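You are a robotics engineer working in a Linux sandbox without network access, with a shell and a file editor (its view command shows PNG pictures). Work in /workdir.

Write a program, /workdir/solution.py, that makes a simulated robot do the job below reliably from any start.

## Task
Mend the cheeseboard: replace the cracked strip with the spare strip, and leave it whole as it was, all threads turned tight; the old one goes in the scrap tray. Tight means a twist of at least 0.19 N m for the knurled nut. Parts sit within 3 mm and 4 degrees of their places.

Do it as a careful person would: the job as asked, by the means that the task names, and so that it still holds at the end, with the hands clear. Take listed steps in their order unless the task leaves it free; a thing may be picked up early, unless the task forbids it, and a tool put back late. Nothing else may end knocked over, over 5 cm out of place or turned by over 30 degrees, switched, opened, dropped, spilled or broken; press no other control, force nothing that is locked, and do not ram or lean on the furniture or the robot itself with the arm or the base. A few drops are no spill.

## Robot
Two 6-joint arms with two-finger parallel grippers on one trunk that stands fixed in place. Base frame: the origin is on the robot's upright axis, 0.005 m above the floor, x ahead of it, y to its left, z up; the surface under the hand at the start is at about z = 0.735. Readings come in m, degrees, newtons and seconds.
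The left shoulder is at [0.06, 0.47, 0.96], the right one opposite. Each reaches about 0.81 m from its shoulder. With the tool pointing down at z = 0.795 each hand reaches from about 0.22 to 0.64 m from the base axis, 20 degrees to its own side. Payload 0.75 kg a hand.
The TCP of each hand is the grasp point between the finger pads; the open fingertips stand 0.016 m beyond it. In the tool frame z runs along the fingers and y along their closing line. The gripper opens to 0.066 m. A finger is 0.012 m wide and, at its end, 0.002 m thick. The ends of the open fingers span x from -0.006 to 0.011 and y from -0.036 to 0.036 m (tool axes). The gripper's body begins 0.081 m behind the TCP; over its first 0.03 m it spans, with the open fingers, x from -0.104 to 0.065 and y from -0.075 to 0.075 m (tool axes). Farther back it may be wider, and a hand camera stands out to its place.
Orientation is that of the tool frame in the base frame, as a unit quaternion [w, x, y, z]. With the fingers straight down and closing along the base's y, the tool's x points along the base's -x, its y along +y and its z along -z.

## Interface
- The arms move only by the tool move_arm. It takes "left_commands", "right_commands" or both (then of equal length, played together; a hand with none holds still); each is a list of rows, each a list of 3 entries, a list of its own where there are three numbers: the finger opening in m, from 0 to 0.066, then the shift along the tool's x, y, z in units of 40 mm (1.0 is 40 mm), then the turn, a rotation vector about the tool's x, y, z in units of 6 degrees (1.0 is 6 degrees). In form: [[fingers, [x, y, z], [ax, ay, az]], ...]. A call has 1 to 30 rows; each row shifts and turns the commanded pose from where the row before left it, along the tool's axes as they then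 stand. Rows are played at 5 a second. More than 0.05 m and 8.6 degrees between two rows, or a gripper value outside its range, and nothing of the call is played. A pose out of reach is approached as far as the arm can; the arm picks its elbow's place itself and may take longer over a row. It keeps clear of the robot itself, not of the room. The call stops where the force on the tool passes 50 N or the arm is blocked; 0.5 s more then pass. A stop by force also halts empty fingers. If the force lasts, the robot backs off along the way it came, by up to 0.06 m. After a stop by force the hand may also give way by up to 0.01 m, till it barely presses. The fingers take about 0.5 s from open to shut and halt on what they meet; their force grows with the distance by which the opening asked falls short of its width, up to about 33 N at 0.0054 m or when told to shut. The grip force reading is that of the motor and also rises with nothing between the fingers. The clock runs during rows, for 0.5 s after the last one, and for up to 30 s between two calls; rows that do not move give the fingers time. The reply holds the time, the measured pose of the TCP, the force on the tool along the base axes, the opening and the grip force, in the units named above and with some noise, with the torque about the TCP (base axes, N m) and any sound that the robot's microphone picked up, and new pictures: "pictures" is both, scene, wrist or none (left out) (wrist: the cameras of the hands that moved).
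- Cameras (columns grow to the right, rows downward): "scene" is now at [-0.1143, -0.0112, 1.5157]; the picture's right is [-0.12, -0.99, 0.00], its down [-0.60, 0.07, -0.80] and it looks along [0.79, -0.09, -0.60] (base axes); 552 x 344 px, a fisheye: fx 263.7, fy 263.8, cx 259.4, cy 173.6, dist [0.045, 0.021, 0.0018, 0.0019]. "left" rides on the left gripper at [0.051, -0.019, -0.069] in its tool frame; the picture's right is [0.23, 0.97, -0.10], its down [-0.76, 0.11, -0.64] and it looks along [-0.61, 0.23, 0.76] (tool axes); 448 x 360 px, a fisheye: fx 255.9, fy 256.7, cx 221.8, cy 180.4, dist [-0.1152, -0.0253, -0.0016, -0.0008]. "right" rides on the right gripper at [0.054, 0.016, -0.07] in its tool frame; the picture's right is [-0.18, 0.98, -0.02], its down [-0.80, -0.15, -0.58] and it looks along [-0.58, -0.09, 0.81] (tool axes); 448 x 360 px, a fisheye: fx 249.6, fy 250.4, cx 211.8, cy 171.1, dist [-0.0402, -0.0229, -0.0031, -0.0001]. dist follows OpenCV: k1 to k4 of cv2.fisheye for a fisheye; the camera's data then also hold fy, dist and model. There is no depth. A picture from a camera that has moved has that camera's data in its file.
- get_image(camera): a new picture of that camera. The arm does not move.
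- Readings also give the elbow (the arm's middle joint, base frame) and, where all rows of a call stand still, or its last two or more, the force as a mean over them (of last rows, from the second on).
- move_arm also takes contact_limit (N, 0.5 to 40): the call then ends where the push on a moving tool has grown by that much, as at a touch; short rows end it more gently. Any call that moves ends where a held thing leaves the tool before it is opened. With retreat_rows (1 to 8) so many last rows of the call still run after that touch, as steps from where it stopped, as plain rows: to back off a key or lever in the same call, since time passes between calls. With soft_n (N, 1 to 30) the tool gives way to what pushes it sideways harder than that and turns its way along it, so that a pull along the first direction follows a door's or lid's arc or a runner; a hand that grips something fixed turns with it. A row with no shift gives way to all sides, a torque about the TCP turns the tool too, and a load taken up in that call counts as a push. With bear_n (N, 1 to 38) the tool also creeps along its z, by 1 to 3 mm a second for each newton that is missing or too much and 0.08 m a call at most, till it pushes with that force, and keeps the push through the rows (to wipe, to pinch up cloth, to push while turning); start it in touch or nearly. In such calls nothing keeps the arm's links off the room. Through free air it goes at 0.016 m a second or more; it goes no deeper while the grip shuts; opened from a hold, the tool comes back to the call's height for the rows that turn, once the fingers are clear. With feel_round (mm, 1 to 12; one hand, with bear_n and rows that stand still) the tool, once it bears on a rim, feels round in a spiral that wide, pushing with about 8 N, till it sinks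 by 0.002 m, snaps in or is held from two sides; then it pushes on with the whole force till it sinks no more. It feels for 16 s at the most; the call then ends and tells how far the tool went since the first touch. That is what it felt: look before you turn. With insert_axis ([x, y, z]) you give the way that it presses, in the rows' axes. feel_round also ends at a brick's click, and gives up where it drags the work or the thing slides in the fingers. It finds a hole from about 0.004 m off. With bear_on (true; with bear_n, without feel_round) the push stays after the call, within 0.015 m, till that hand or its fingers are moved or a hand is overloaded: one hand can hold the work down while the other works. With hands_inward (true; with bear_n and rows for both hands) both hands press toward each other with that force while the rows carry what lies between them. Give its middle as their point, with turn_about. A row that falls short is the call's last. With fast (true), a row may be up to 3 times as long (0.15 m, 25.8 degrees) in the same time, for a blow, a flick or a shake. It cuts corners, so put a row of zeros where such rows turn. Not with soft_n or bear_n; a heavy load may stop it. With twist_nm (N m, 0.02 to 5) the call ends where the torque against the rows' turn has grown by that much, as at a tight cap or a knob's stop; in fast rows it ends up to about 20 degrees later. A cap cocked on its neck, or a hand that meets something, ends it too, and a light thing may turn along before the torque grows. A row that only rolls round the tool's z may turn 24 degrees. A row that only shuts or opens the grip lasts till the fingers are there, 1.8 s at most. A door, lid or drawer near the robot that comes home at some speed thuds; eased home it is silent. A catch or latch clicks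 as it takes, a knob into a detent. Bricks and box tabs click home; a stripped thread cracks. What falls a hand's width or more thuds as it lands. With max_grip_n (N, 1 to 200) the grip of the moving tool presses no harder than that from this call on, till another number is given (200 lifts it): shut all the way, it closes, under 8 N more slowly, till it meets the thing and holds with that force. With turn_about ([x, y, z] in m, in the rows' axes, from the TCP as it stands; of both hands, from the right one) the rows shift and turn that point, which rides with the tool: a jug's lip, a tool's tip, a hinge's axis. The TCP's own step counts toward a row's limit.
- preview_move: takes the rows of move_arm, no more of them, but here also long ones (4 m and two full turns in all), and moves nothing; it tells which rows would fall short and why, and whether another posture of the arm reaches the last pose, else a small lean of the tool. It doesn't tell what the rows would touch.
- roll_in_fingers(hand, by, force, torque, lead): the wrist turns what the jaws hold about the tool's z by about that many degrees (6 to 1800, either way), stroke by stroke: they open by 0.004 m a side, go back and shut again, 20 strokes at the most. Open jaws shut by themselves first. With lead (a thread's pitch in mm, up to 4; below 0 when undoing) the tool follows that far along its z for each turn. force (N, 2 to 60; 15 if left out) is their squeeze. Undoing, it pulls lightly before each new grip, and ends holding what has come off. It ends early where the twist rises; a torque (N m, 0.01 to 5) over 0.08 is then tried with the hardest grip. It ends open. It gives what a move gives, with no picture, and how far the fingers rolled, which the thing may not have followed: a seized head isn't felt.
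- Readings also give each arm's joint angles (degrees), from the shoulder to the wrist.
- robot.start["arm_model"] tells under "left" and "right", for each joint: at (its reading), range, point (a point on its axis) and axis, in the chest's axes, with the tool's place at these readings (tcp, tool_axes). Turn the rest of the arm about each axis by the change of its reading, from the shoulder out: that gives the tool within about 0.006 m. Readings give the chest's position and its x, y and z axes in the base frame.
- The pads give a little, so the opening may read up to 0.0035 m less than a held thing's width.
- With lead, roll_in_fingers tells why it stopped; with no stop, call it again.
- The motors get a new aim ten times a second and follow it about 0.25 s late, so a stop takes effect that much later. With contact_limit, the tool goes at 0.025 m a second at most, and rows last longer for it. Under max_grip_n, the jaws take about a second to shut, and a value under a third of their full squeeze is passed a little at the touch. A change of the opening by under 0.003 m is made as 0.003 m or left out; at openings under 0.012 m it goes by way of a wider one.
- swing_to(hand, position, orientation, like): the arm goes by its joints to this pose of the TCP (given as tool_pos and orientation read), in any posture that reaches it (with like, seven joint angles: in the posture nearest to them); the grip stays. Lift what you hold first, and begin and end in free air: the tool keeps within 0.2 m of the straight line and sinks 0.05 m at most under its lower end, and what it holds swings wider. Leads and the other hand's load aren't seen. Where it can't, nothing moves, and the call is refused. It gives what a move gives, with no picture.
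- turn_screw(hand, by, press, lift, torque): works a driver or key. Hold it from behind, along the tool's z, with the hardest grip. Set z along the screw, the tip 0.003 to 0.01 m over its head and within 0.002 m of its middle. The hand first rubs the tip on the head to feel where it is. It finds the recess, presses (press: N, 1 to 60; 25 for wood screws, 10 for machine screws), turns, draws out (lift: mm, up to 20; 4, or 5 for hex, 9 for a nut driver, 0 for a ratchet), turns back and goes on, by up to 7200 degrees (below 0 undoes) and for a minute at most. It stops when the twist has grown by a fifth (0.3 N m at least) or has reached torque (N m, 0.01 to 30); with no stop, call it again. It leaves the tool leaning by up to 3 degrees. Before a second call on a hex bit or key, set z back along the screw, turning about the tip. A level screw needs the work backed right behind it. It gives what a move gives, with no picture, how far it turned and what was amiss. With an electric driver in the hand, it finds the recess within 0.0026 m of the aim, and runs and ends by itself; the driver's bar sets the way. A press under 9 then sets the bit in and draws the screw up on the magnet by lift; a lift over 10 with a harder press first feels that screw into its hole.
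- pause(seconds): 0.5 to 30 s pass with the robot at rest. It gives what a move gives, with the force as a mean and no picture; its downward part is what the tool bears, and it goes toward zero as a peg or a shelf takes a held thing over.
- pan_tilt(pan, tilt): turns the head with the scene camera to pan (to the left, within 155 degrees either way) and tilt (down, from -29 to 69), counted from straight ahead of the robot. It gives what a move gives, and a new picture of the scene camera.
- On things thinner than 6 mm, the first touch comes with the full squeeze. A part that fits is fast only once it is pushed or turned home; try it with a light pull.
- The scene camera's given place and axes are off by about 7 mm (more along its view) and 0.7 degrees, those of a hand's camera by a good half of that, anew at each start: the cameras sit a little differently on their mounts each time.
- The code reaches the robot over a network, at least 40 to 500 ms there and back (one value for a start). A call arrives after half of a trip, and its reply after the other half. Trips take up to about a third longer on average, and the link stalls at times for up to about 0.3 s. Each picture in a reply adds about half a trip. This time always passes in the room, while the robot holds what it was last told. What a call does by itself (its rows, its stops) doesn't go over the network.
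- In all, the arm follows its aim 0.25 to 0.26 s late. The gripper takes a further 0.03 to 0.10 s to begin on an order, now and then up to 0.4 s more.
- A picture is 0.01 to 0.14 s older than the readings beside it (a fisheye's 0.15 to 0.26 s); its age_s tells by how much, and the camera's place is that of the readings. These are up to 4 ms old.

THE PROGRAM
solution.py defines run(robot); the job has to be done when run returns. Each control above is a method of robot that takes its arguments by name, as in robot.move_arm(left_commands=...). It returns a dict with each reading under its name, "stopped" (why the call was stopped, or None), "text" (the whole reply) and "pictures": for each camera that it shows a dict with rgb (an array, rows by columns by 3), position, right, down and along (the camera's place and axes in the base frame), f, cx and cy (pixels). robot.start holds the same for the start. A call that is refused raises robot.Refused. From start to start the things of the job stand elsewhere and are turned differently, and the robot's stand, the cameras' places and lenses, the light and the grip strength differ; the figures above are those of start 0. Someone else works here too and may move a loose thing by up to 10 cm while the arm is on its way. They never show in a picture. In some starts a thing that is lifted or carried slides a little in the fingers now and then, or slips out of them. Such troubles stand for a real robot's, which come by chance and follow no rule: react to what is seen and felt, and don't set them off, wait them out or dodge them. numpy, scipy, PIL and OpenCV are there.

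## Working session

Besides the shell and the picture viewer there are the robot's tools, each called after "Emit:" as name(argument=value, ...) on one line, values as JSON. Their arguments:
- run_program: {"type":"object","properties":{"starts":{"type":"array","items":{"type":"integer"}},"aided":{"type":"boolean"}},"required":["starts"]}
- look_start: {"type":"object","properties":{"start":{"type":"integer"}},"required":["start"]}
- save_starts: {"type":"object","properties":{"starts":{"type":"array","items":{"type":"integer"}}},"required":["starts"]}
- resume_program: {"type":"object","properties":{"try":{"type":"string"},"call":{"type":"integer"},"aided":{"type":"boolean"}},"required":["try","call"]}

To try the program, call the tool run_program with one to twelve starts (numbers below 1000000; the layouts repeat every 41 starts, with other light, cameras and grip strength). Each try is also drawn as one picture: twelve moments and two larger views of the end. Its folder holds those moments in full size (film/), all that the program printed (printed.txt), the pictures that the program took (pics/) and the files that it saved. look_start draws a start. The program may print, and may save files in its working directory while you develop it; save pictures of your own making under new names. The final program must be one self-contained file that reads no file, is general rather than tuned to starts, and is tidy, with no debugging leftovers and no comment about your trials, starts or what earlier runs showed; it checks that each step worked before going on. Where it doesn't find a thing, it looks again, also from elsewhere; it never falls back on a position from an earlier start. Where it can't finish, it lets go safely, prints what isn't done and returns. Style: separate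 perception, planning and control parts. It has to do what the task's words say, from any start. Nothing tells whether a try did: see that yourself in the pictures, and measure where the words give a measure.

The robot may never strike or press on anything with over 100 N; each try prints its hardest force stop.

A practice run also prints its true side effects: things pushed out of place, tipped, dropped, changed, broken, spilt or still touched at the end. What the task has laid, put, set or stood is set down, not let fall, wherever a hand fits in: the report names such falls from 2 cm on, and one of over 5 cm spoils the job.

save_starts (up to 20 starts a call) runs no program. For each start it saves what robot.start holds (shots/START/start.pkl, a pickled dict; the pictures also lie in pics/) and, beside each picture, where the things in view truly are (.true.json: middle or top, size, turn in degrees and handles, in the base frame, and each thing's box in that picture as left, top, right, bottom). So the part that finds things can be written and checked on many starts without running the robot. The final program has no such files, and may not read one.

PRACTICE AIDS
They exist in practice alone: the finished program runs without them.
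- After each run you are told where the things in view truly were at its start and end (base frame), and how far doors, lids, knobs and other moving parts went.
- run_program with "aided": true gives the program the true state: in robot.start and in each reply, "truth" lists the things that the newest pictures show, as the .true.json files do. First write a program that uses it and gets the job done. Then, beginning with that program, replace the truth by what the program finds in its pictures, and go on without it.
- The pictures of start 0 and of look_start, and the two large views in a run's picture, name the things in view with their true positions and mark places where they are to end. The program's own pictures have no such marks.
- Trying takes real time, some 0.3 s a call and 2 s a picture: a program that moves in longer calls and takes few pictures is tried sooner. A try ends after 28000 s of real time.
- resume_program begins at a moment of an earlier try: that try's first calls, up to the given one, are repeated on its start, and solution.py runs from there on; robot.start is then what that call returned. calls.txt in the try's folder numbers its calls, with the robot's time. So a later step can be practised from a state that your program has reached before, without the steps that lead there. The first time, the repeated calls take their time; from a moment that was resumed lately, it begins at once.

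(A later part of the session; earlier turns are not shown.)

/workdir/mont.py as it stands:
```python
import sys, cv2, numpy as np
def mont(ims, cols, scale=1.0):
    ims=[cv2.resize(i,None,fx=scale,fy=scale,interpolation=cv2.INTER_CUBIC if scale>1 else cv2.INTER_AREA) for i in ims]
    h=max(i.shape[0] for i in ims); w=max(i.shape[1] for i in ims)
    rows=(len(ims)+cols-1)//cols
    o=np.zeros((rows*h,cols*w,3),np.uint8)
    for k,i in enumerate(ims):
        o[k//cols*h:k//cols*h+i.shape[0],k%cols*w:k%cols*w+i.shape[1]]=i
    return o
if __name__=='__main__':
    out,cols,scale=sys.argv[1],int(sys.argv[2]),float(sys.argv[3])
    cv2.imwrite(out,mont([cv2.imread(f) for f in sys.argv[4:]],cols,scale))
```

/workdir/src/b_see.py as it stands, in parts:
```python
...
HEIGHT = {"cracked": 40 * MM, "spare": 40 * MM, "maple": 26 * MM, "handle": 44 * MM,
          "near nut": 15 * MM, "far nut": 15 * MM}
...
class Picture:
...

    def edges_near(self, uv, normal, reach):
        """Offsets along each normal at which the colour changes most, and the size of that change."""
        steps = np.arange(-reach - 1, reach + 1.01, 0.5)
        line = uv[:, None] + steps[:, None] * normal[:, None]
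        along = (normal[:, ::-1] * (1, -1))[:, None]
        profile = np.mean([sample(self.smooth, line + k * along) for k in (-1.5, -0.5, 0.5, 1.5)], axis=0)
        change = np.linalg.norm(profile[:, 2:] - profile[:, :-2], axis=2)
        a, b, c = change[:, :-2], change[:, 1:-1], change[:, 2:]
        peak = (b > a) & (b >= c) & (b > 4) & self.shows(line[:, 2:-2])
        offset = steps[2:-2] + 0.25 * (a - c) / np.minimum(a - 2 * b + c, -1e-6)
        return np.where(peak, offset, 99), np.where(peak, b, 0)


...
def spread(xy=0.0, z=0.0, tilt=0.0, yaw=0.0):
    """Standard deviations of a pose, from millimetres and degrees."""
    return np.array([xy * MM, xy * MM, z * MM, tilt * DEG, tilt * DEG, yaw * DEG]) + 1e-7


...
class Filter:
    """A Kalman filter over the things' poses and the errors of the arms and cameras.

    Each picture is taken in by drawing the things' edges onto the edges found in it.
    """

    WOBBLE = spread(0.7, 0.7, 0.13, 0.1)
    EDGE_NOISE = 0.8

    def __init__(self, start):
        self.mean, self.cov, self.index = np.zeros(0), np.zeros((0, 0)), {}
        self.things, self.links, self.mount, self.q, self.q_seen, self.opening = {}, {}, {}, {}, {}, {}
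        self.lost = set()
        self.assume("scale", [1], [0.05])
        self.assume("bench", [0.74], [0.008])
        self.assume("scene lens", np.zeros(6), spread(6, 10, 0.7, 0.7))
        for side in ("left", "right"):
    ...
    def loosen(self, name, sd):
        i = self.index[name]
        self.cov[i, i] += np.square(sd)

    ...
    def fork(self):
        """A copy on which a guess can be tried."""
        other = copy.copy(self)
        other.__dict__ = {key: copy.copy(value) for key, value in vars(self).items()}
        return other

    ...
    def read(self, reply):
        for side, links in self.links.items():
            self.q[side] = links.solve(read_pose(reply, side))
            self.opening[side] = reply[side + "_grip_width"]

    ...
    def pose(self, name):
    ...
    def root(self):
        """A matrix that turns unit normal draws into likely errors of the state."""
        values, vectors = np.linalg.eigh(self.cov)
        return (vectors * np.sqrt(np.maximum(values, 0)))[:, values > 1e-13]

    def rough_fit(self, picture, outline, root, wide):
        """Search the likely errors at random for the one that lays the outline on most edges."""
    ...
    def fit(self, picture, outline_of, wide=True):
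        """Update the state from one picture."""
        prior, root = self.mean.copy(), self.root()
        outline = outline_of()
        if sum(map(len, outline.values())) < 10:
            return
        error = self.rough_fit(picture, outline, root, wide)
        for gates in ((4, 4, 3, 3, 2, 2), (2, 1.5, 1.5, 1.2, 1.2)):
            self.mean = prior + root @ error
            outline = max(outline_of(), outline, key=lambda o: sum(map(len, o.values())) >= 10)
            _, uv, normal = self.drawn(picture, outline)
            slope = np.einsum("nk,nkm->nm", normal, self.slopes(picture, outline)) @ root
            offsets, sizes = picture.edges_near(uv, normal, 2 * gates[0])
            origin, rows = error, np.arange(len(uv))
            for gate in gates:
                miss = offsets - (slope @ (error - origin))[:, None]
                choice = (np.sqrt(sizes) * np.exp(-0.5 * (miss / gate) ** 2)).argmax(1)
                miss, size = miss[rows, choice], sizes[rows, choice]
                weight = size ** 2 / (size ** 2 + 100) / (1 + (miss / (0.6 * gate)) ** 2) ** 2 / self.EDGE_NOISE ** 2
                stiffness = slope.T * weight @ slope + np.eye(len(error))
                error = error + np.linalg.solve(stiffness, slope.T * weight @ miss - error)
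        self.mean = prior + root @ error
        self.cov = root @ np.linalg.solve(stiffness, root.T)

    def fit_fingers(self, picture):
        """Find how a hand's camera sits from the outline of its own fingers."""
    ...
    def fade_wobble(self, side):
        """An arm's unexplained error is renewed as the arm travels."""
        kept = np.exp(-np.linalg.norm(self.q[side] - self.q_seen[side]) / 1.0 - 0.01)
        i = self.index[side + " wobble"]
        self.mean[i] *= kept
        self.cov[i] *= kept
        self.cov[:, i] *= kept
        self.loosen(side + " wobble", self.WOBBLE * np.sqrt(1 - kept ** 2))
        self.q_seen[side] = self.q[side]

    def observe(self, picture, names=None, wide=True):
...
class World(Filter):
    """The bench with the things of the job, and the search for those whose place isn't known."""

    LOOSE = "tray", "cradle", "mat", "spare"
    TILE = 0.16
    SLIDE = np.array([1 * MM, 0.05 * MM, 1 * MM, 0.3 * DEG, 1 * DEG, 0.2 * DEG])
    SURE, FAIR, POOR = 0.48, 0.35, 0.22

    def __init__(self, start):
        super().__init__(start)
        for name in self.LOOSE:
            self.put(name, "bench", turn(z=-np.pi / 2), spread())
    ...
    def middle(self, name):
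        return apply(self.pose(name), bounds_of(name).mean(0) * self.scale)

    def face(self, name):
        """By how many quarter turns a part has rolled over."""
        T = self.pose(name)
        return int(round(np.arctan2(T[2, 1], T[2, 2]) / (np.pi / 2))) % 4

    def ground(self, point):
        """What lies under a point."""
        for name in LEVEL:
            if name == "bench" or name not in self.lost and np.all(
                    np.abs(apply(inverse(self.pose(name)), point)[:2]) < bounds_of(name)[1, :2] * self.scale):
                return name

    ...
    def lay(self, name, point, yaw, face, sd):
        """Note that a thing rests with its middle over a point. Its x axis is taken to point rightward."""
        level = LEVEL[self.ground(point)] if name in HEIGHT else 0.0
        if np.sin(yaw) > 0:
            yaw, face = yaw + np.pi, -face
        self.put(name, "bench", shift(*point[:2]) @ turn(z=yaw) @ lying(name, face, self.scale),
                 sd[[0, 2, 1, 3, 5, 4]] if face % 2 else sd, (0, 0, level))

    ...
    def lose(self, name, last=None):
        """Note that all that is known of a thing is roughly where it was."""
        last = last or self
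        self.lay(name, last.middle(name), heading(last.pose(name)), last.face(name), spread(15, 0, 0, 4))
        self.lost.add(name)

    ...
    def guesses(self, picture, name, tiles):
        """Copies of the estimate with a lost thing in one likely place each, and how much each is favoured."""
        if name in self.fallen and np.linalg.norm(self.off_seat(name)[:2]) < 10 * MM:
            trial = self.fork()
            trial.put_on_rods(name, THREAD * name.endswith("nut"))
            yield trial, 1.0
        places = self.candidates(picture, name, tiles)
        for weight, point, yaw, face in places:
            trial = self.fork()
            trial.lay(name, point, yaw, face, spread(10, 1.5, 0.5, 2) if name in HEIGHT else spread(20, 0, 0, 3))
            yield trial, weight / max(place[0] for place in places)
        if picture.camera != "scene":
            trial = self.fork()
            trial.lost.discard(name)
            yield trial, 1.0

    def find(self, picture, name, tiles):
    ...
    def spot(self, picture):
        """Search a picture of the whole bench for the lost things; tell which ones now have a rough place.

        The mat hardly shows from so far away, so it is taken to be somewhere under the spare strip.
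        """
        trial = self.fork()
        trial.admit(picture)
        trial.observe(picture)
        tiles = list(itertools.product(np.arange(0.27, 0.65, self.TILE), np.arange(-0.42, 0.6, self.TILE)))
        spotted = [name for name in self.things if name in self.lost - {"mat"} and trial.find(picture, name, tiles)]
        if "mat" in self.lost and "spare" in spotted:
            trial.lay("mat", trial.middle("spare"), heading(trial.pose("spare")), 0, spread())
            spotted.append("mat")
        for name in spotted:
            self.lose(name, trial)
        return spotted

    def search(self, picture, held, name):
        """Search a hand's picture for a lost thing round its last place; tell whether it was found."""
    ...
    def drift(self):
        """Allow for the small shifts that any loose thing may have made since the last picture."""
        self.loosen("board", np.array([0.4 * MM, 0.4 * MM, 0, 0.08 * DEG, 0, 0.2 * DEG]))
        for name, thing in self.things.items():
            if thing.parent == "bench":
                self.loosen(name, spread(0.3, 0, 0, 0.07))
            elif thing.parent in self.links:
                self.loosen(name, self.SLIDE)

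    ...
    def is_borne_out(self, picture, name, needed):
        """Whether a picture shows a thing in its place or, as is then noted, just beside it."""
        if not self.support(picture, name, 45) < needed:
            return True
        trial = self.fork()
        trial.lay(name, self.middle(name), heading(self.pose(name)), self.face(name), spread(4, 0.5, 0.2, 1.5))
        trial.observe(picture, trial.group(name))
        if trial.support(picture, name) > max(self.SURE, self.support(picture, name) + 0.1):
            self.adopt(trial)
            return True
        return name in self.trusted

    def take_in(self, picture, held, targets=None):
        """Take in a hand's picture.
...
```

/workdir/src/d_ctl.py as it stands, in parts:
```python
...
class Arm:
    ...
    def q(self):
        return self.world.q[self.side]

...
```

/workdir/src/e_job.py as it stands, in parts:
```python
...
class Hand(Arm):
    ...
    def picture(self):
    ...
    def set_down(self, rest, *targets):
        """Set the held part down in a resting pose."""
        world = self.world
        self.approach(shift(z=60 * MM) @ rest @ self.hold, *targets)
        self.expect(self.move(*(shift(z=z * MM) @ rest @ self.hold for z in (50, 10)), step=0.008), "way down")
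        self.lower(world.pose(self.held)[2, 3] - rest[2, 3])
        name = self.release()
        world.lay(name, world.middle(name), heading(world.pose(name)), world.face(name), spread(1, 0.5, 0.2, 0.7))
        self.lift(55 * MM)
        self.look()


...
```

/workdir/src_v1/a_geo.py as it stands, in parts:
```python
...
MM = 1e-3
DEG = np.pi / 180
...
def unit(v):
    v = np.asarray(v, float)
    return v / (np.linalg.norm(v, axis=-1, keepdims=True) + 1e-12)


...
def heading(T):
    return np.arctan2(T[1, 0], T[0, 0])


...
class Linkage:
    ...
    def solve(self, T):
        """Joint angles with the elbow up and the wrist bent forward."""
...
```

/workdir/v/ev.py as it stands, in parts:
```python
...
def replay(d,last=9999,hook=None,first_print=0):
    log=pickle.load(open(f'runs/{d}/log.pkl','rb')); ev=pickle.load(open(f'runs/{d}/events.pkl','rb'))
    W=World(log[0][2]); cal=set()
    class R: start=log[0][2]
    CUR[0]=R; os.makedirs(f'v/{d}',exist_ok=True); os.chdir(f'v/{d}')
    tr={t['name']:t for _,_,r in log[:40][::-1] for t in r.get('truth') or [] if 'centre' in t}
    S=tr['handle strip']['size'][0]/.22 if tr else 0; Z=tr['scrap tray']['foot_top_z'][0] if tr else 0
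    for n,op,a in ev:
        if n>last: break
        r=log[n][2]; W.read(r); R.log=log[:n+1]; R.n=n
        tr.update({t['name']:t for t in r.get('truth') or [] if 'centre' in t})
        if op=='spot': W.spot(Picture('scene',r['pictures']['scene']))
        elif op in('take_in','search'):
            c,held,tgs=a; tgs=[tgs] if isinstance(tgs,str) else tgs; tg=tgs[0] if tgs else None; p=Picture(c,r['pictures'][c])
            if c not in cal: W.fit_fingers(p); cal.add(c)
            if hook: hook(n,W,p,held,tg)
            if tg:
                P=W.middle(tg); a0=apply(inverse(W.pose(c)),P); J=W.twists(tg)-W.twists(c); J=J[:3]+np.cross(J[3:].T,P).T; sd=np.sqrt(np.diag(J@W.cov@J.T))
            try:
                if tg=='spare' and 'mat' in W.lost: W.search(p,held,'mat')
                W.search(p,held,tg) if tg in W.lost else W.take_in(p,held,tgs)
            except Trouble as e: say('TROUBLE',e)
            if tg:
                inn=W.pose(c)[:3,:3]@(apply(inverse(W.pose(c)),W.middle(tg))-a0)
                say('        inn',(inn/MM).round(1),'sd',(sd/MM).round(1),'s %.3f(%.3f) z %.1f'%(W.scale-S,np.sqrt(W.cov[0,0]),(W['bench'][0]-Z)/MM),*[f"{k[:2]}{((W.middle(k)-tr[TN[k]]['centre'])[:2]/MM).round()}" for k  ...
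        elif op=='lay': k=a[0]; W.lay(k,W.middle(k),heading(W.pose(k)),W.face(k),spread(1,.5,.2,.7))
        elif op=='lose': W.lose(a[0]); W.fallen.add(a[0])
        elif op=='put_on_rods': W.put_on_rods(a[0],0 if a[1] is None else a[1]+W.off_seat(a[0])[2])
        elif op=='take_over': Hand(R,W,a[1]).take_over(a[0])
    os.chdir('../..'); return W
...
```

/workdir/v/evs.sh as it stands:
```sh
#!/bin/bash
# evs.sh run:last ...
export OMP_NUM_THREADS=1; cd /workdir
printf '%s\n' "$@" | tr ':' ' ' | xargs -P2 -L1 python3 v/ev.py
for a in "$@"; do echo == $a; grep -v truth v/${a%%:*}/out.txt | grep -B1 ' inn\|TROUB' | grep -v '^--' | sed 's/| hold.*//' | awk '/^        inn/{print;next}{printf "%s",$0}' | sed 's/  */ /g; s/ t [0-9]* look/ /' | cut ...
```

View /workdir/v/a.png

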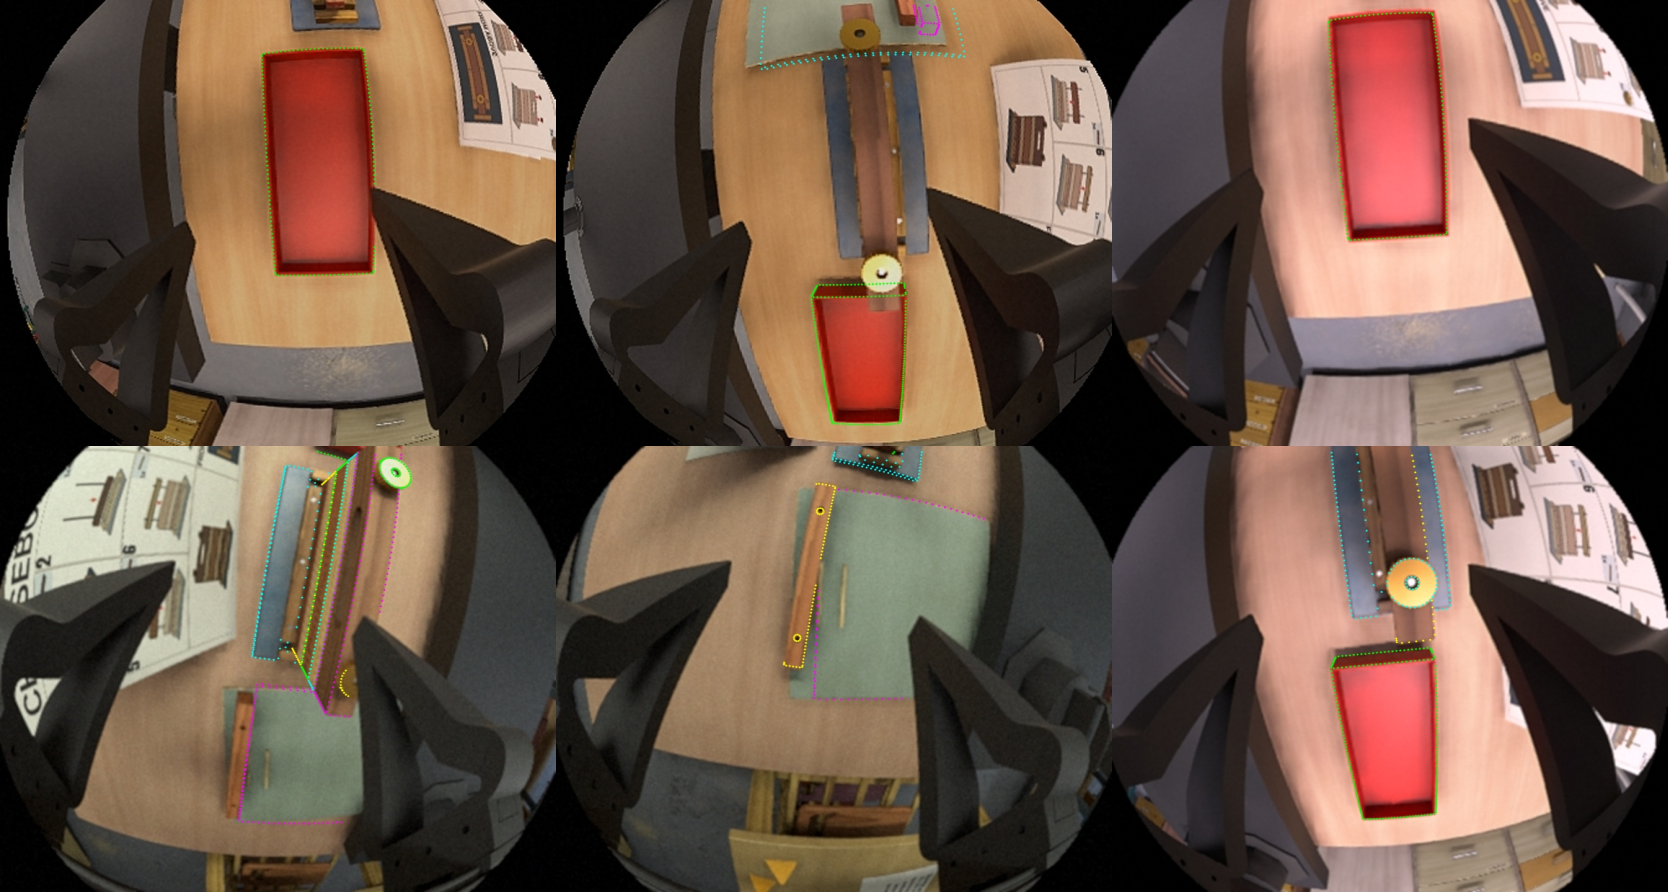

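```bash
cd /workdir && python3 - <<'E'
def sub(f,a,b):
    s=open(f).read(); assert s.count(a)==1,(f,a,s.count(a)); open(f,'w').write(s.replace(a,b))
B='src/b_see.py'; D='src/d_ctl.py'; J='src/e_job.py'
sub(B,'LOOSE = "tray", "cradle", "mat", "spare"','LOOSE = "tray", "cradle", "spare", "mat"')
sub(B,'''            if name == "bench" or name not in self.lost and np.all(
''','''            if name == "bench" or np.all(
''')
sub(B,'''    def edges_near(self''','''    def warps(self, uv, normal):
        """Smooth shifts of edges by one pixel: the errors that neighbouring edge points have in common."""
        knots = np.mgrid[0:self.rgb.shape[1] + 1:88, 0:self.rgb.shape[0] + 1:86].reshape(2, -1).T
        shares = unit(np.exp(-((uv[:, None] - knots) ** 2).sum(2) / 88 ** 2))
        return (shares[:, :, None] * normal[:, None]).reshape(len(uv), -1)

    def edges_near(self''')
sub(B,"    EDGE_NOISE = 0.8\n","    EDGE_NOISE, SHARED_NOISE = 0.8, 0.5\n")
sub(B,'''            offsets, sizes = picture.edges_near(uv, normal, 2 * gates[0])
            origin, rows = error, np.arange(len(uv))
''','''            slope = np.hstack([slope, self.SHARED_NOISE * picture.warps(uv, normal)])
            offsets, sizes = picture.edges_near(uv, normal, 2 * gates[0])
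            origin = error = np.pad(error, (0, slope.shape[1] - count))
            rows = np.arange(len(uv))
''')
sub(B,'''slope.T * weight @ miss - error)
        self.mean = prior + root @ error
        self.cov = root @ np.linalg.solve(stiffness, root.T)
''','''slope.T * weight @ miss - error)
            error = error[:count]
        self.mean = prior + root @ error
        self.cov = root @ np.linalg.inv(stiffness)[:count, :count] @ root.T
''')
sub(B,"        error = self.rough_fit(picture, outline, root, wide)\n","        error, count = self.rough_fit(picture, outline, root, wide), root.shape[1]\n")
V='v/ev.py'
sub(V,"if tg=='spare' and 'mat' in W.lost: W.search(p,held,'mat')","if tg=='mat' and 'spare' in W.lost: continue")
sub(V,"else W.take_in(p,held,tgs)","else W.take_in(p,held,tgs)\n                if tg=='spare' and 'mat' in W.lost and d<'023': W.search(p,held,'mat')")
E
sed -i 's/cut -c1-190/cut -c1-${W:-165}/' v/evs.sh; v/evs.sh 022_start76:30 022_start9:25 022_start4:300 022_start5:30
```

```text
== 022_start76:30
 find right tray True moved [ -3.15 -14.12 2.59] yaw -68 face 0 support 0.90 scale 1.025 inn [-11.1 -17. 2.9] sd [18.5 19.2 9.4] s -0.043(0.022) z 8.1 tr[ 2. -2.] cr
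 find left cradle True moved [ 2.93 -6.51 0.41] yaw -88 face 0 support 0.65 scale 1.036 inn [11.5 4. 0.8] sd [18.8 19. 8.7] s -0.032(0.021) z 8.3 tr[ 1. -2.] cr[ 0. 
 find left mat True moved [-92.44 -11.53 0.02] yaw -89 face 0 support 0.61 scale 1.073 inn [ 6.6 -5.7 -3.6] sd [15.5 15.7 7.9] s 0.005(0.011) z -4.3 tr[ 1. -2.] cr[-
15 r 0.3s ['cradle'] tray:0.83 cradle:0.73 inn [ 4.9 -4.4 7.4] sd [7.6 7. 5.4] s -0.005(0.006) z -2.2 tr[1. 2.] cr[-0. 1.] ma[-0. -3.] [ 0.7 -0.3 -0.1 -0.4 -1.4 0.9]
18 l 0.2s ['cradle'] cradle:0.73 spare:0.64 mat:0.50 inn [ 0. -0.4 0.9] sd [1.7 1.5 2.4] s -0.006(0.005) z -1.3 tr[2. 2.] cr[1. 0.] ma[ 1. -3.] [ 1.6 0.1 0.2 -3.1 -0
20 l 0.2s ['cradle'] tray:0.77 cradle:0.77 mat:0.46 inn [-0.8 1.2 -1.5] sd [1.2 1.2 2.2] s -0.004(0.005) z -2.2 tr[3. 3.] cr[0. 1.] ma[-0. -1.] [ 1.4 -0.3 0.5 -2.9 -
23 l 0.3s ['cradle'] cradle:0.73 spare:0.73 mat:0.63 inn [-0.4 0. -0.4] sd [1.3 1. 1.9] s -0.003(0.004) z -2.8 tr[3. 3.] cr[1. 1.] ma[-0. -1.] [ 1.4 -0.3 0.4 -2.7 -0
== 022_start9:25
 find right tray True moved [-1.96 -1.52 0.13] yaw -91 face 0 support 0.85 scale 1.001 inn [-7.5 2.2 1.1] sd [18.3 19.6 9.3] s -0.017(0.022) z -2.9 tr[-3. 4.] cr[-7.
 find left cradle True moved [ 2.98 -15.55 -1.86] yaw -89 face 0 support 0.59 scale 1.019 inn [ 7.6 -19.3 2.5] sd [18.9 18.8 8.8] s 0.001(0.016) z -5.2 tr[-3. 7.] cr
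 find left mat True moved [-125.99 -12.56 -0.1 ] yaw -81 face 0 support 0.58 scale 1.043 inn [ 7.4 -20.2 1.1] sd [15.5 15.4 6. ] s 0.025(0.008) z -13.4 tr[-2. 1.] cr
17 r 0.3s ['cradle'] tray:0.66 cradle:0.73 inn [ 6.4 1.4 11.5] sd [3.2 3.7 4.8] s 0.018(0.005) z -9.4 tr[0. 6.] cr[-3. 3.] ma[-8. -3.] [ 0.4 0.1 -1.2 -0.9 1. -2.9]
20 l 0.2s ['cradle'] tray:0.47 cradle:0.64 spare:0.35 mat:0.27 inn [-1.5 -0.3 1.7] sd [1.7 1.5 2.3] s 0.016(0.005) z -8.2 tr[1. 6.] cr[-2. 2.] ma[-4. -2.] [ 0.5 -0. 
22 l 0.2s ['cradle'] tray:0.65 cradle:0.69 mat:0.05 inn [0.4 0.2 0.2] sd [1.2 1.2 2.2] s 0.015(0.005) z -7.5 tr[0. 6.] cr[-2. 1.] ma[-4. -1.] [ 0.4 0.1 -0.4 -0.2 1.2
25 l 0.2s ['cradle'] cradle:0.75 spare:0.26 mat:0.23 inn [-1.2 -0.6 1.6] sd [1.4 1.1 1.8] s 0.013(0.004) z -6.9 tr[1. 7.] cr[-1. 1.] ma[-5. -1.] [ 0.3 0.1 -0.3 0. 1.
== 022_start4:300
 find right tray True moved [ 7.87 11.58 0.89] yaw -91 face 0 support 0.86 scale 1.012 inn [10.3 30. 4.1] sd [18. 20.3 9.4] s -0.020(0.021) z 4.6 tr[-0. 1.] cr[ -7. 
 find left cradle True moved [ 6.08 8.2 -3.99] yaw -89 face 0 support 0.75 scale 1.035 inn [ 3.2 11.7 -6.7] sd [18.8 18.7 9.5] s 0.003(0.016) z -2.7 tr[2. 7.] cr[-1.
 find left mat True moved [-96.61 7.51 0.08] yaw -89 face 0 support 0.73 scale 1.066 inn [ 1.5 8.8 -2.2] sd [15.4 15.4 6.2] s 0.034(0.007) z -12.9 tr[-1. 3.] cr[-1. 
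15 r 0.4s ['cradle'] tray:0.67 cradle:0.64 spare:0.21 mat:0.43 inn [-2.4 3.1 5. ] sd [4. 3.9 4.7] s 0.029(0.005) z -11.2 tr[-2. 1.] cr[-3. 0.] ma[-6. -6.] [ 0.8 0.2 
18 l 0.2s ['cradle'] tray:0.37 cradle:0.74 spare:0.30 mat:0.36 inn [-0.9 -0.3 1.1] sd [1.7 1.5 2.2] s 0.029(0.005) z -11.4 tr[-3. 2.] cr[-3. -0.] ma[-5. -6.] [-0.6 -
20 l 0.2s ['cradle'] tray:0.57 cradle:0.75 mat:0.34 inn [ 1. 0.4 -1.1] sd [1.2 1.3 2.3] s 0.030(0.004) z -12.6 tr[-2. 2.] cr[-2. -1.] ma[-4. -5.] [-0.6 -0.3 -0.1 0.7
23 l 0.2s ['cradle'] tray:0.49 cradle:0.76 spare:0.26 mat:0.39 inn [-0.7 -1.9 2.1] sd [1.3 1.1 1.8] s 0.028(0.004) z -11.4 tr[-1. 3.] cr[-2. -1.] ma[-4. -6.] [-0.7 -
76 l 0.1s ['cradle'] tray:0.80 cradle:0.86 inn [-1.8 -2.9 0.1] sd [1.6 1.4 1.4] s 0.022(0.002) z -6.5 tr[-3. 6.] cr[-2. 0.] ma[-4. -5.] [-0.6 -0.4 0.9 0.7 -0.2 -0.2]
193 l 0.1s ['cradle'] cradle:0.64 mat:0.45 near n:0.41 far nu:0.31 inn [-0.2 -2.4 0.4] sd [1.6 1.6 1. ] s 0.021(0.002) z -4.9 tr[-4. -1.] cr[-2. -0.] ma[-3. -2.] [-0
 find left handle True moved [57.84 25.49 0.24] yaw -90 face 0 support 0.74 scale 1.051 inn [58.6 23.4 -1.6] sd [15. 15. 0.9] s 0.019(0.002) z -3.0 tr[-4. -0.] cr[-2
209 l 0.2s ['handle'] mat:0.70 handle:0.80 near n:0.80 far nu:0.78 inn [-0.6 2.6 0.9] sd [0.8 0.9 0.9] s 0.019(0.002) z -2.6 tr[-5. -0.] cr[-2. 1.] ma[-2. -2.] [-0.6
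211 l 0.2s ['handle'] mat:0.66 handle:0.80 near n:0.69 far nu:0.70 inn [-0.3 0.5 0.8] sd [0.5 0.6 0.8] s 0.019(0.002) z -2.2 tr[-5. -0.] cr[-2. 1.] ma[-1. -2.] [-0.6
227 l 0.2s ['cradle'] cradle:0.68 mat:0.44 handle:0.17 far nu:0.31 inn [ 0.3 1.7 -1. ] sd [1.2 1.2 0.8] s 0.018(0.002) z -1.5 tr[-5. 0.] cr[-1. 2.] ma[-1. -1.] [-0.6
245 l 0.2s ['cradle'] cradle:0.55 mat:0.50 maple:0.71 handle:0.19 far nu:0.26 inn [-1.1 0.2 -0.5] sd [0.9 1.2 0.8] s 0.016(0.002) z -0.8 tr[-4. 1.] cr[-1. 2.] ma[-1.
264 r 0.1s ['cracked'] cradle:0.58 cracke:0.73 inn [1.4 1.5 1.2] sd [1.1 1.6 1.2] s 0.015(0.001) z -0.3 tr[-3. 1.] cr[-0. 3.] ma[-1. 0.] [ 0.9 0.2 -0.9 -2.4 2.2 0.1]
266 r 0.2s ['cracked'] cradle:0.64 cracke:0.75 inn [ 0.4 -0.2 0.4] sd [0.4 0.5 0.8] s 0.015(0.001) z -0.3 tr[-3. 0.] cr[-0. 3.] ma[-1. 0.] [ 0.9 0.3 -0.9 -2.5 2.2 0.
273 r 0.5s ['tray'] tray:0.80 cracke:0.71 inn [ 1.7 2.3 -3. ] sd [1.6 1.5 1. ] s 0.014(0.001) z -0.7 tr[-1. 2.] cr[0. 3.] ma[-1. 0.] [ 0.9 0. -0.9 -2.5 2.3 -0. ]
284 l 0.2s ['spare'] spare:0.72 mat:0.64 maple:0.69 handle:0.40 inn [-2.1 -0.5 -0.1] sd [1.1 1.4 0.6] s 0.013(0.001) z -0.7 tr[-0. 2.] cr[0. 3.] ma[-1. -0.] [-0.6 -1
286 l 0.2s ['spare'] spare:0.73 maple:0.83 handle:0.38 inn [-0.6 0.4 0.3] sd [0.3 0.6 0.7] s 0.013(0.001) z -0.5 tr[-0. 2.] cr[0. 3.] ma[-1. -1.] [-0.6 -1.2 1. 0.8 -
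293 l 0.5s ['cradle'] cradle:0.83 spare:0.71 inn [ 0.4 0.4 -0.9] sd [1.1 1.4 0.6] s 0.013(0.001) z -0.2 tr[-1. 2.] cr[-1. 3.] ma[-1. -0.] [-0.6 -1.2 1. 0.9 -0.5 -0. 
== 022_start5:30
 find right tray True moved [-7.36 4.47 -1.06] yaw -107 face 0 support 0.90 scale 0.987 inn [-10.1 13.9 1. ] sd [18.2 19.5 9.5] s -0.026(0.021) z 5.2 tr[-2. -0.] cr[
 find left cradle True moved [-1.51 -1.23 1.83] yaw -94 face 0 support 0.64 scale 0.993 inn [17.4 15.2 -7.7] sd [18.6 19. 9.2] s -0.021(0.016) z 3.5 tr[-3. 2.] cr[-1
 find left mat True moved [-95.55 4.29 -0.04] yaw -94 face 0 support 0.58 scale 1.006 inn [-4. -3.1 4.6] sd [15.4 15.4 6.1] s -0.008(0.006) z -0.0 tr[-4. 0.] cr[-1. 
15 r 0.3s ['cradle'] tray:0.77 cradle:0.79 inn [-1.9 1.7 2.3] sd [2.9 3.3 4.2] s -0.006(0.005) z -0.8 tr[-0. -2.] cr[ 0. -2.] ma[ 1. -2.] [ 0.7 0.1 -0.5 -2.1 0.7 -0.
18 l 0.2s ['cradle'] tray:0.55 cradle:0.68 spare:0.58 mat:0.59 inn [-0.3 0.3 -0.1] sd [1.5 1.4 2. ] s -0.006(0.004) z -0.5 tr[-0. -2.] cr[ 0. -1.] ma[ 0. -3.] [ 1.9 
20 l 0.2s ['cradle'] tray:0.63 cradle:0.70 spare:0.59 mat:0.60 inn [ 0.4 0.1 -0.2] sd [1.1 1. 1.7] s -0.005(0.004) z -0.6 tr[-0. -2.] cr[ 1. -2.] ma[ 1. -3.] [ 1.9 0
22 l 0.2s ['cradle'] tray:0.38 cradle:0.74 mat:0.49 inn [-0.7 0.3 -0.4] sd [1.1 1.1 1.9] s -0.005(0.004) z -0.5 tr[-0. -1.] cr[ 0. -1.] ma[ 0. -3.] [ 1.8 0.1 -0.3 -4
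25 l 0.2s ['cradle'] tray:0.68 cradle:0.71 spare:0.59 mat:0.63 inn [-0.3 -0.4 -0.6] sd [1.3 1. 1.6] s -0.005(0.003) z -0.8 tr[ 0. -1.] cr[ 1. -1.] ma[-0. -2.] [ 1.7 
```

```bash
cd /workdir && python3 - <<'E'
def sub(f,a,b):
    s=open(f).read(); assert s.count(a)==1,(f,a,s.count(a)); open(f,'w').write(s.replace(a,b))
B='src/b_see.py'; D='src/d_ctl.py'; J='src/e_job.py'
sub(B,'''        for weight, point, yaw, face in places:
            trial = self.fork()
            trial.lay(name, point, yaw, face, spread(10, 1.5, 0.5, 2) if name in HEIGHT else spread(20, 0, 0, 3))
            yield trial, weight / max(place[0] for place in places)
        if picture.camera != "scene":
            trial = self.fork()
            trial.lost.discard(name)
            yield trial, 1.0
''','''        most = max((place[0] for place in places), default=1.0)
        if picture.camera != "scene":
            places.append((0.9 * most, *self.place(name)))
        for weight, *place in places:
            trial = self.fork()
            trial.lay(name, *place, spread(10, 3, 1, 2) if name in HEIGHT else spread(20, 0, 0, 3))
            yield trial, weight / most
''')
sub(B,'''    def ground(self, point):''','''    def place(self, name):
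        return self.middle(name), heading(self.pose(name)), self.face(name)

    def ground(self, point):''')
sub(B,'''        last = last or self
        self.lay(name, last.middle(name), heading(last.pose(name)), last.face(name), spread(15, 0, 0, 4))
''','''        self.lay(name, *(last or self).place(name), spread(15, 0, 0, 4))
''')
sub(B,'trial.lay("mat", trial.middle("spare"), heading(trial.pose("spare")), 0, spread())','trial.lay("mat", *trial.place("spare")[:2], 0, spread())')
sub(B,"trial.lay(name, self.middle(name), heading(self.pose(name)), self.face(name), spread(4, 0.5, 0.2, 1.5))","trial.lay(name, *self.place(name), spread(4, 2, 0.5, 1.5) if name in HEIGHT else spread(4, 0, 0, 1.5))")
sub(J,"world.lay(name, world.middle(name), heading(world.pose(name)), world.face(name), spread(1, 0.5, 0.2, 0.7))","world.lay(name, *world.place(name), spread(1, 0.7, 0.3, 0.7))")
sub(B,'''        self.loosen("board", np.array([0.4''','''        self.loosen("scale", [0.0005])
        self.loosen("bench", [0.1 * MM])
        self.loosen("board", np.array([0.4''')
sub(B,'''        self.q_seen[side] = self.q[side]
''','''        self.loosen(side + " zero", np.full(6, 0.05 * DEG) * np.sqrt(1 - kept ** 2))
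        self.q_seen[side] = self.q[side]
''')
E
v/evs.sh 022_start9:25 022_start4:600 | grep -v 'find right tray\|find left cradle'
```

```text
== 022_start9:25
 find left mat True moved [-126.19 -12.53 -0.12] yaw -81 face 0 support 0.58 scale 1.044 inn [ 6.9 -19.8 0.2] sd [15.5 15.4 6. ] s 0.026(0.008) z -13.6 tr[-3. 1.] cr
17 r 0.3s ['cradle'] tray:0.66 cradle:0.73 inn [ 6.1 0.9 11.6] sd [3.2 3.8 4.9] s 0.019(0.006) z -9.6 tr[-0. 6.] cr[-3. 2.] ma[-8. -3.] [ 0.5 0.1 -1.1 -0.9 1. -2.9]
20 l 0.2s ['cradle'] tray:0.47 cradle:0.64 spare:0.36 mat:0.27 inn [-1.5 -0.4 1.7] sd [1.8 1.6 2.4] s 0.016(0.005) z -8.5 tr[1. 6.] cr[-2. 1.] ma[-4. -2.] [ 0.4 -0. 
22 l 0.2s ['cradle'] tray:0.65 cradle:0.69 mat:0.05 inn [0.4 0.2 0.4] sd [1.2 1.3 2.3] s 0.016(0.005) z -7.7 tr[0. 6.] cr[-1. 1.] ma[-4. -1.] [ 0.4 0.1 -0.4 -0.2 1.1
25 l 0.3s ['cradle'] cradle:0.76 spare:0.22 mat:0.21 inn [-1.2 -1. 1.4] sd [1.4 1.1 1.9] s 0.014(0.005) z -7.1 tr[1. 6.] cr[-1. 1.] ma[-5. -1.] [ 0.3 0.1 -0.3 0.1 1.
== 022_start4:600
 find left mat True moved [-97.74 9.21 -0.04] yaw -89 face 0 support 0.73 scale 1.064 inn [ 0.9 11.6 -2.9] sd [15.4 15.4 6.3] s 0.032(0.007) z -11.7 tr[1. 5.] cr[1. 
15 r 0.3s ['cradle'] tray:0.68 cradle:0.64 spare:0.22 mat:0.42 inn [-3.7 3.8 4.9] sd [4. 4. 4.8] s 0.028(0.005) z -10.8 tr[-2. 2.] cr[-3. 1.] ma[-6. -5.] [ 0.8 0.3 -
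18 l 0.2s ['cradle'] tray:0.35 cradle:0.74 spare:0.28 mat:0.36 inn [-1. -0.5 0.9] sd [1.8 1.5 2.4] s 0.028(0.005) z -11.3 tr[-2. 3.] cr[-3. 0.] ma[-5. -5.] [-0.6 -0.
20 l 0.1s ['cradle'] tray:0.57 cradle:0.75 mat:0.33 inn [ 1.1 0.5 -1.2] sd [1.2 1.3 2.3] s 0.030(0.005) z -12.5 tr[-2. 3.] cr[-2. 0.] ma[-4. -5.] [-0.6 -0.3 -0. 0.8 
23 l 0.2s ['cradle'] tray:0.49 cradle:0.76 spare:0.26 mat:0.38 inn [-0.7 -2.1 1.9] sd [1.4 1.1 1.9] s 0.028(0.004) z -11.7 tr[-1. 4.] cr[-2. -0.] ma[-4. -6.] [-0.6 -
76 l 0.3s ['cradle'] tray:0.81 cradle:0.87 inn [-2.5 -2.5 -0.9] sd [1.9 1.6 1.5] s 0.024(0.003) z -6.8 tr[-3. 5.] cr[-2. 1.] ma[-4. -5.] [-0.5 -0.2 0.7 0.9 -0.2 -0.2
193 l 0.2s ['cradle'] cradle:0.63 mat:0.52 near n:0.56 far nu:0.37 inn [-0.3 -1.2 0.7] sd [1.8 1.7 1.2] s 0.014(0.003) z -5.1 tr[-3. -0.] cr[-2. -0.] ma[-3. -1.] [-0
 find left handle True moved [-0.14 -2.47 -0.87] yaw -90 face 0 support 0.70 scale 1.042 inn [ 0.7 -4.9 -1.9] sd [15. 15. 1.] s 0.010(0.002) z -2.9 tr[-3. 1.] cr[-1.
209 l 0.2s ['handle'] spare:0.85 mat:0.72 handle:0.78 near n:0.81 far nu:0.78 inn [-0.4 1.5 2.6] sd [0.9 0.9 1.9] s 0.010(0.002) z -2.4 tr[-4. 1.] cr[-1. 2.] ma[-2. 
211 l 0.2s ['handle'] spare:0.87 mat:0.70 handle:0.78 near n:0.82 far nu:0.71 inn [-0.3 0.4 0.8] sd [0.4 0.5 0.9] s 0.010(0.003) z -2.0 tr[-4. 2.] cr[-1. 2.] ma[-2. 
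227 l 0.2s ['cradle'] cradle:0.62 mat:0.51 handle:0.46 far nu:0.34 inn [ 0.3 1.8 -0.6] sd [1.4 1.4 1. ] s 0.007(0.002) z -1.1 tr[-3. 2.] cr[-1. 3.] ma[-2. -1.] [-0.7
245 l 0.2s ['cradle'] cradle:0.54 mat:0.51 maple:0.72 handle:0.59 far nu:0.27 inn [-0.8 -1.1 -0.4] sd [1.1 1.5 1. ] s 0.006(0.002) z -0.5 tr[-3. 3.] cr[-1. 3.] ma[-1
264 r 0.3s ['cracked'] cradle:0.60 cracke:0.73 inn [1.6 3.5 2.2] sd [1.3 1.7 1.4] s 0.004(0.002) z 0.3 tr[-3. 3.] cr[-1. 3.] ma[-1. 0.] [ 0.9 0.2 -0.6 -2.4 1.9 -0.1]
266 r 0.2s ['cracked'] cradle:0.63 cracke:0.75 inn [ 0.1 -0.1 0.3] sd [0.4 0.5 0.8] s 0.004(0.002) z 0.4 tr[-3. 2.] cr[-1. 3.] ma[-1. 0.] [ 0.9 0.2 -0.6 -2.5 1.9 -0.
273 r 0.5s ['tray'] tray:0.89 cracke:0.72 inn [ 2.5 0.9 -0.1] sd [1.6 1.5 1. ] s 0.004(0.002) z 0.3 tr[-1. 3.] cr[-1. 3.] ma[-1. 0.] [ 0.9 0.3 -0.3 -2.6 1.8 -0.2]
284 l 0.2s ['spare'] spare:0.72 mat:0.65 maple:0.71 handle:0.77 near n:0.72 inn [-0.3 -1.6 -0.2] sd [1.2 1.5 0.7] s 0.003(0.002) z 0.2 tr[-2. 2.] cr[-1. 3.] ma[-1. -
286 l 0.2s ['spare'] spare:0.74 maple:0.85 handle:0.75 near n:0.71 inn [-0.4 0.2 0.2] sd [0.3 0.7 0.7] s 0.003(0.002) z 0.3 tr[-2. 2.] cr[-1. 3.] ma[-1. -1.] [-0.7 -
293 l 0.5s ['cradle'] cradle:0.80 spare:0.70 inn [ 0.7 0.6 -0.1] sd [1.3 1.6 0.7] s 0.002(0.002) z 0.6 tr[-2. 2.] cr[-1. 3.] ma[-0. -1.] [-0.8 -0.9 0.7 1. -0.6 -0.1]
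316 l 0.1s ['maple'] mat:0.67 maple:0.92 handle:0.87 far nu:0.89 inn [ 0.4 0.8 -0.7] sd [0.9 0.9 0.9] s 0.003(0.002) z 0.7 tr[-2. 2.] cr[-1. 3.] ma[-0. -1.] [-0.8 -0
318 l 0.2s ['maple'] mat:0.71 maple:0.83 handle:0.88 far nu:0.85 inn [-0.4 0.5 0.3] sd [0.3 0.6 0.7] s 0.003(0.002) z 0.7 tr[-2. 2.] cr[-1. 3.] ma[-1. -1.] [-0.8 -0.
325 l 0.5s ['cradle'] cradle:0.65 maple:0.73 inn [-0.2 -0.7 -0.5] sd [1.2 1.7 0.9] s 0.002(0.002) z 1.0 tr[-2. 2.] cr[-1. 3.] ma[-1. -0.] [-0.8 -0.8 0.6 1.1 -0.5 -0.
344 l 0.2s ['handle'] mat:0.74 handle:0.77 near n:0.80 far nu:0.73 inn [-0.3 -1. -0. ] sd [0.8 0.9 0.8] s 0.002(0.002) z 1.0 tr[-2. 2.] cr[-1. 1.] ma[-1. -0.] [-0.7 
346 l 0.2s ['handle'] mat:0.71 handle:0.80 near n:0.47 far nu:0.69 inn [ 0. 0.2 -0. ] sd [0.3 0.5 0.7] s 0.002(0.002) z 1.0 tr[-2. 2.] cr[-1. 1.] ma[-1. -0.] [-0.8 -
353 l 0.5s ['cradle'] cradle:0.86 handle:0.76 inn [ 0.4 0.1 -0.2] sd [1.2 1.5 0.7] s 0.001(0.002) z 1.2 tr[-2. 2.] cr[-1. 1.] ma[-1. -1.] [-0.8 -0.8 0.5 1.1 -0.5 -0.
371 l 0.1s ['near nut'] mat:0.68 near n:0.81 inn [ 0.6 -1.8 0.4] sd [1.4 1.4 0.8] s -0.000(0.002) z 1.4 tr[-2. 2.] cr[-1. 0.] ma[-1. -1.] [-0.7 -0.8 0.5 1.2 -0.5 -0.
373 l 0.1s ['near nut'] near n:0.77 inn [-0.1 -0. 0.5] sd [0.5 0.4 0.8] s -0.000(0.002) z 1.5 tr[-2. 2.] cr[-0. 0.] ma[-1. -1.] [-0.7 -0.8 0.5 1.2 -0.5 -0.1]
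380 l 0.8s ['cradle'] cradle:0.68 mat:0.58 near n:0.63 inn [ 1. -0.1 -1. ] sd [1.6 1.6 0.8] s -0.001(0.002) z 1.7 tr[-2. 2.] cr[-0. 0.] ma[-0. -1.] [-0.7 -0.8 0.5 1.
444 l 0.2s ['far nut'] mat:0.75 far nu:0.83 inn [ 0.9 -0. 0.2] sd [1.6 1.5 0.8] s -0.003(0.002) z 1.3 tr[-2. 1.] cr[-1. 1.] ma[-0. -0.] [-0.7 -0.8 0.5 1.2 -0.4 -0. ]
446 l 0.1s ['far nut'] mat:0.73 far nu:0.82 inn [-0.2 0.3 -0.2] sd [0.6 0.6 0.7] s -0.003(0.002) z 1.3 tr[-2. 1.] cr[-1. 1.] ma[-0. -0.] [-0.8 -0.8 0.5 1.2 -0.4 -0. 
455 l 0.9s ['cradle'] cradle:0.64 far nu:0.42 inn [-0.1 0. -0.7] sd [1.5 1.5 0.9] s -0.003(0.002) z 1.4 tr[-2. 1.] cr[-1. 1.] ma[ 0. -0.] [-0.7 -0.7 0.5 1.2 -0.4 0. 
594 r 0.2s ['tray'] tray:0.86 cradle:0.61 cracke:0.78 inn [-0.5 1.7 0.3] sd [2. 1.9 1.2] s -0.002(0.002) z 2.2 tr[-1. 1.] cr[-1. 2.] ma[-0. -0.] [ 0.9 -0. -0.1 -2.7 
597 l 0.2s ['cradle'] tray:0.57 cradle:0.73 mat:0.59 inn [ 0.7 -0.9 1.3] sd [1.6 1.5 0.9] s -0.002(0.002) z 2.2 tr[-1. 1.] cr[-0. 2.] ma[-0. 0.] [-0.6 -1. 0.6 1.1 -0
```

```bash
cd /workdir && head -24 v/022_start4/out.txt | cut -c1-150; python3 - <<'E'
import cv2,numpy as np
from mont import mont
cv2.imwrite('v/a.png',mont([cv2.imread(f)[0:600,150:750] for f in ('v/022_start4/o012.jpg','v/022_start4/o023.jpg','v/022_start9/o014.jpg')],3,0.9))
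E
```

```text
   find scene tray True moved [ 368.76 -308.13    1.09] yaw -92 face 0 support 0.82 scale 1.015
   find scene cradle True moved [409.83   6.62   1.34] yaw -90 face 0 support 0.57 scale 1.018
   find scene spare True moved [479.12 302.34  40.25] yaw -89 face 0 support 0.56 scale 1.016
5 t 37 lookr 0.0s   
      truth spare d[  0. -12.  -6.] tilt0 yaw-90.0 cracked d[ -7. -12.   1.] tilt0 yaw-90.0 maple d[ -7. -12.  -0.] tilt0 yaw-90.0 handle d[ -7. -12. 
   find right tray True moved [ 9.93 15.48  1.1 ] yaw -93 face 0 support 0.86 scale 1.012
        inn [10.8 30.4  4.4] sd [18.  20.3  9.3] s -0.020(0.021) z 4.9 tr[2. 5.] cr[ -7. -12.] ma[ 93. -12.] [ 0.8  0.1 -0.  -2.4  0.1  1.2]
8 t 46 lookl 0.1s  tray:0.31 
      truth spare d[  0. -12.  -8.] tilt0 yaw-90.0 cracked d[ -7. -12.   1.] tilt0 yaw-90.0 maple d[ -7. -12.   1.] tilt0 yaw-90.0 handle d[ -7. -12. 
   find left cradle True moved [ 8.48 11.45 -3.87] yaw -89 face 0 support 0.75 scale 1.033
        inn [ 2.9 12.1 -6.1] sd [18.8 18.7  9.5] s 0.001(0.016) z -1.7 tr[ 3. 11.] cr[ 1. -0.] ma[ 93. -12.] [-0.5 -0.1  0.2  1.2 -0.8 -0.8]
12 t 58 lookl 0.2s  cradle:0.44 
      truth spare d[  0. -12. -22.] tilt0 yaw-90.0
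   find left spare True moved [-0.48 11.38 10.34] yaw -89 face 0 support 0.76 scale 1.063
12 t 58 lookl 0.1s  cradle:0.45 spare:0.75 
      truth spare d[ -0.  -0. -13.] tilt0 yaw-90.0
   find left mat True moved [-97.74   9.21  -0.04] yaw -89 face 0 support 0.73 scale 1.064
        inn [ 0.9 11.6 -2.9] sd [15.4 15.4  6.3] s 0.032(0.007) z -11.7 tr[1. 5.] cr[1. 4.] ma[-5. -2.] [-0.2 -0.3  0.   0.9 -0.1 -0.6]
15 t 73 lookr 0.3s ['cradle'] tray:0.68 cradle:0.64 spare:0.22 mat:0.42 
      truth spare d[ -3.  -4. -11.] tilt0 yaw-90.0
        inn [-3.7  3.8  4.9] sd [4.  4.  4.8] s 0.028(0.005) z -10.8 tr[-2.  2.] cr[-3.  1.] ma[-6. -5.] [ 0.8  0.3 -0.7 -2.5  1.6 -0.4]
18 t 81 lookl 0.2s ['cradle'] tray:0.35 cradle:0.74 spare:0.28 mat:0.36 
      truth spare d[ -2.  -4. -11.] tilt0 yaw-90.0
        inn [-1.  -0.5  0.9] sd [1.8 1.5 2.4] s 0.028(0.005) z -11.3 tr[-2.  3.] cr[-3.  0.] ma[-5. -5.] [-0.6 -0.2 -0.1  0.8 -0.1 -0.4]
```

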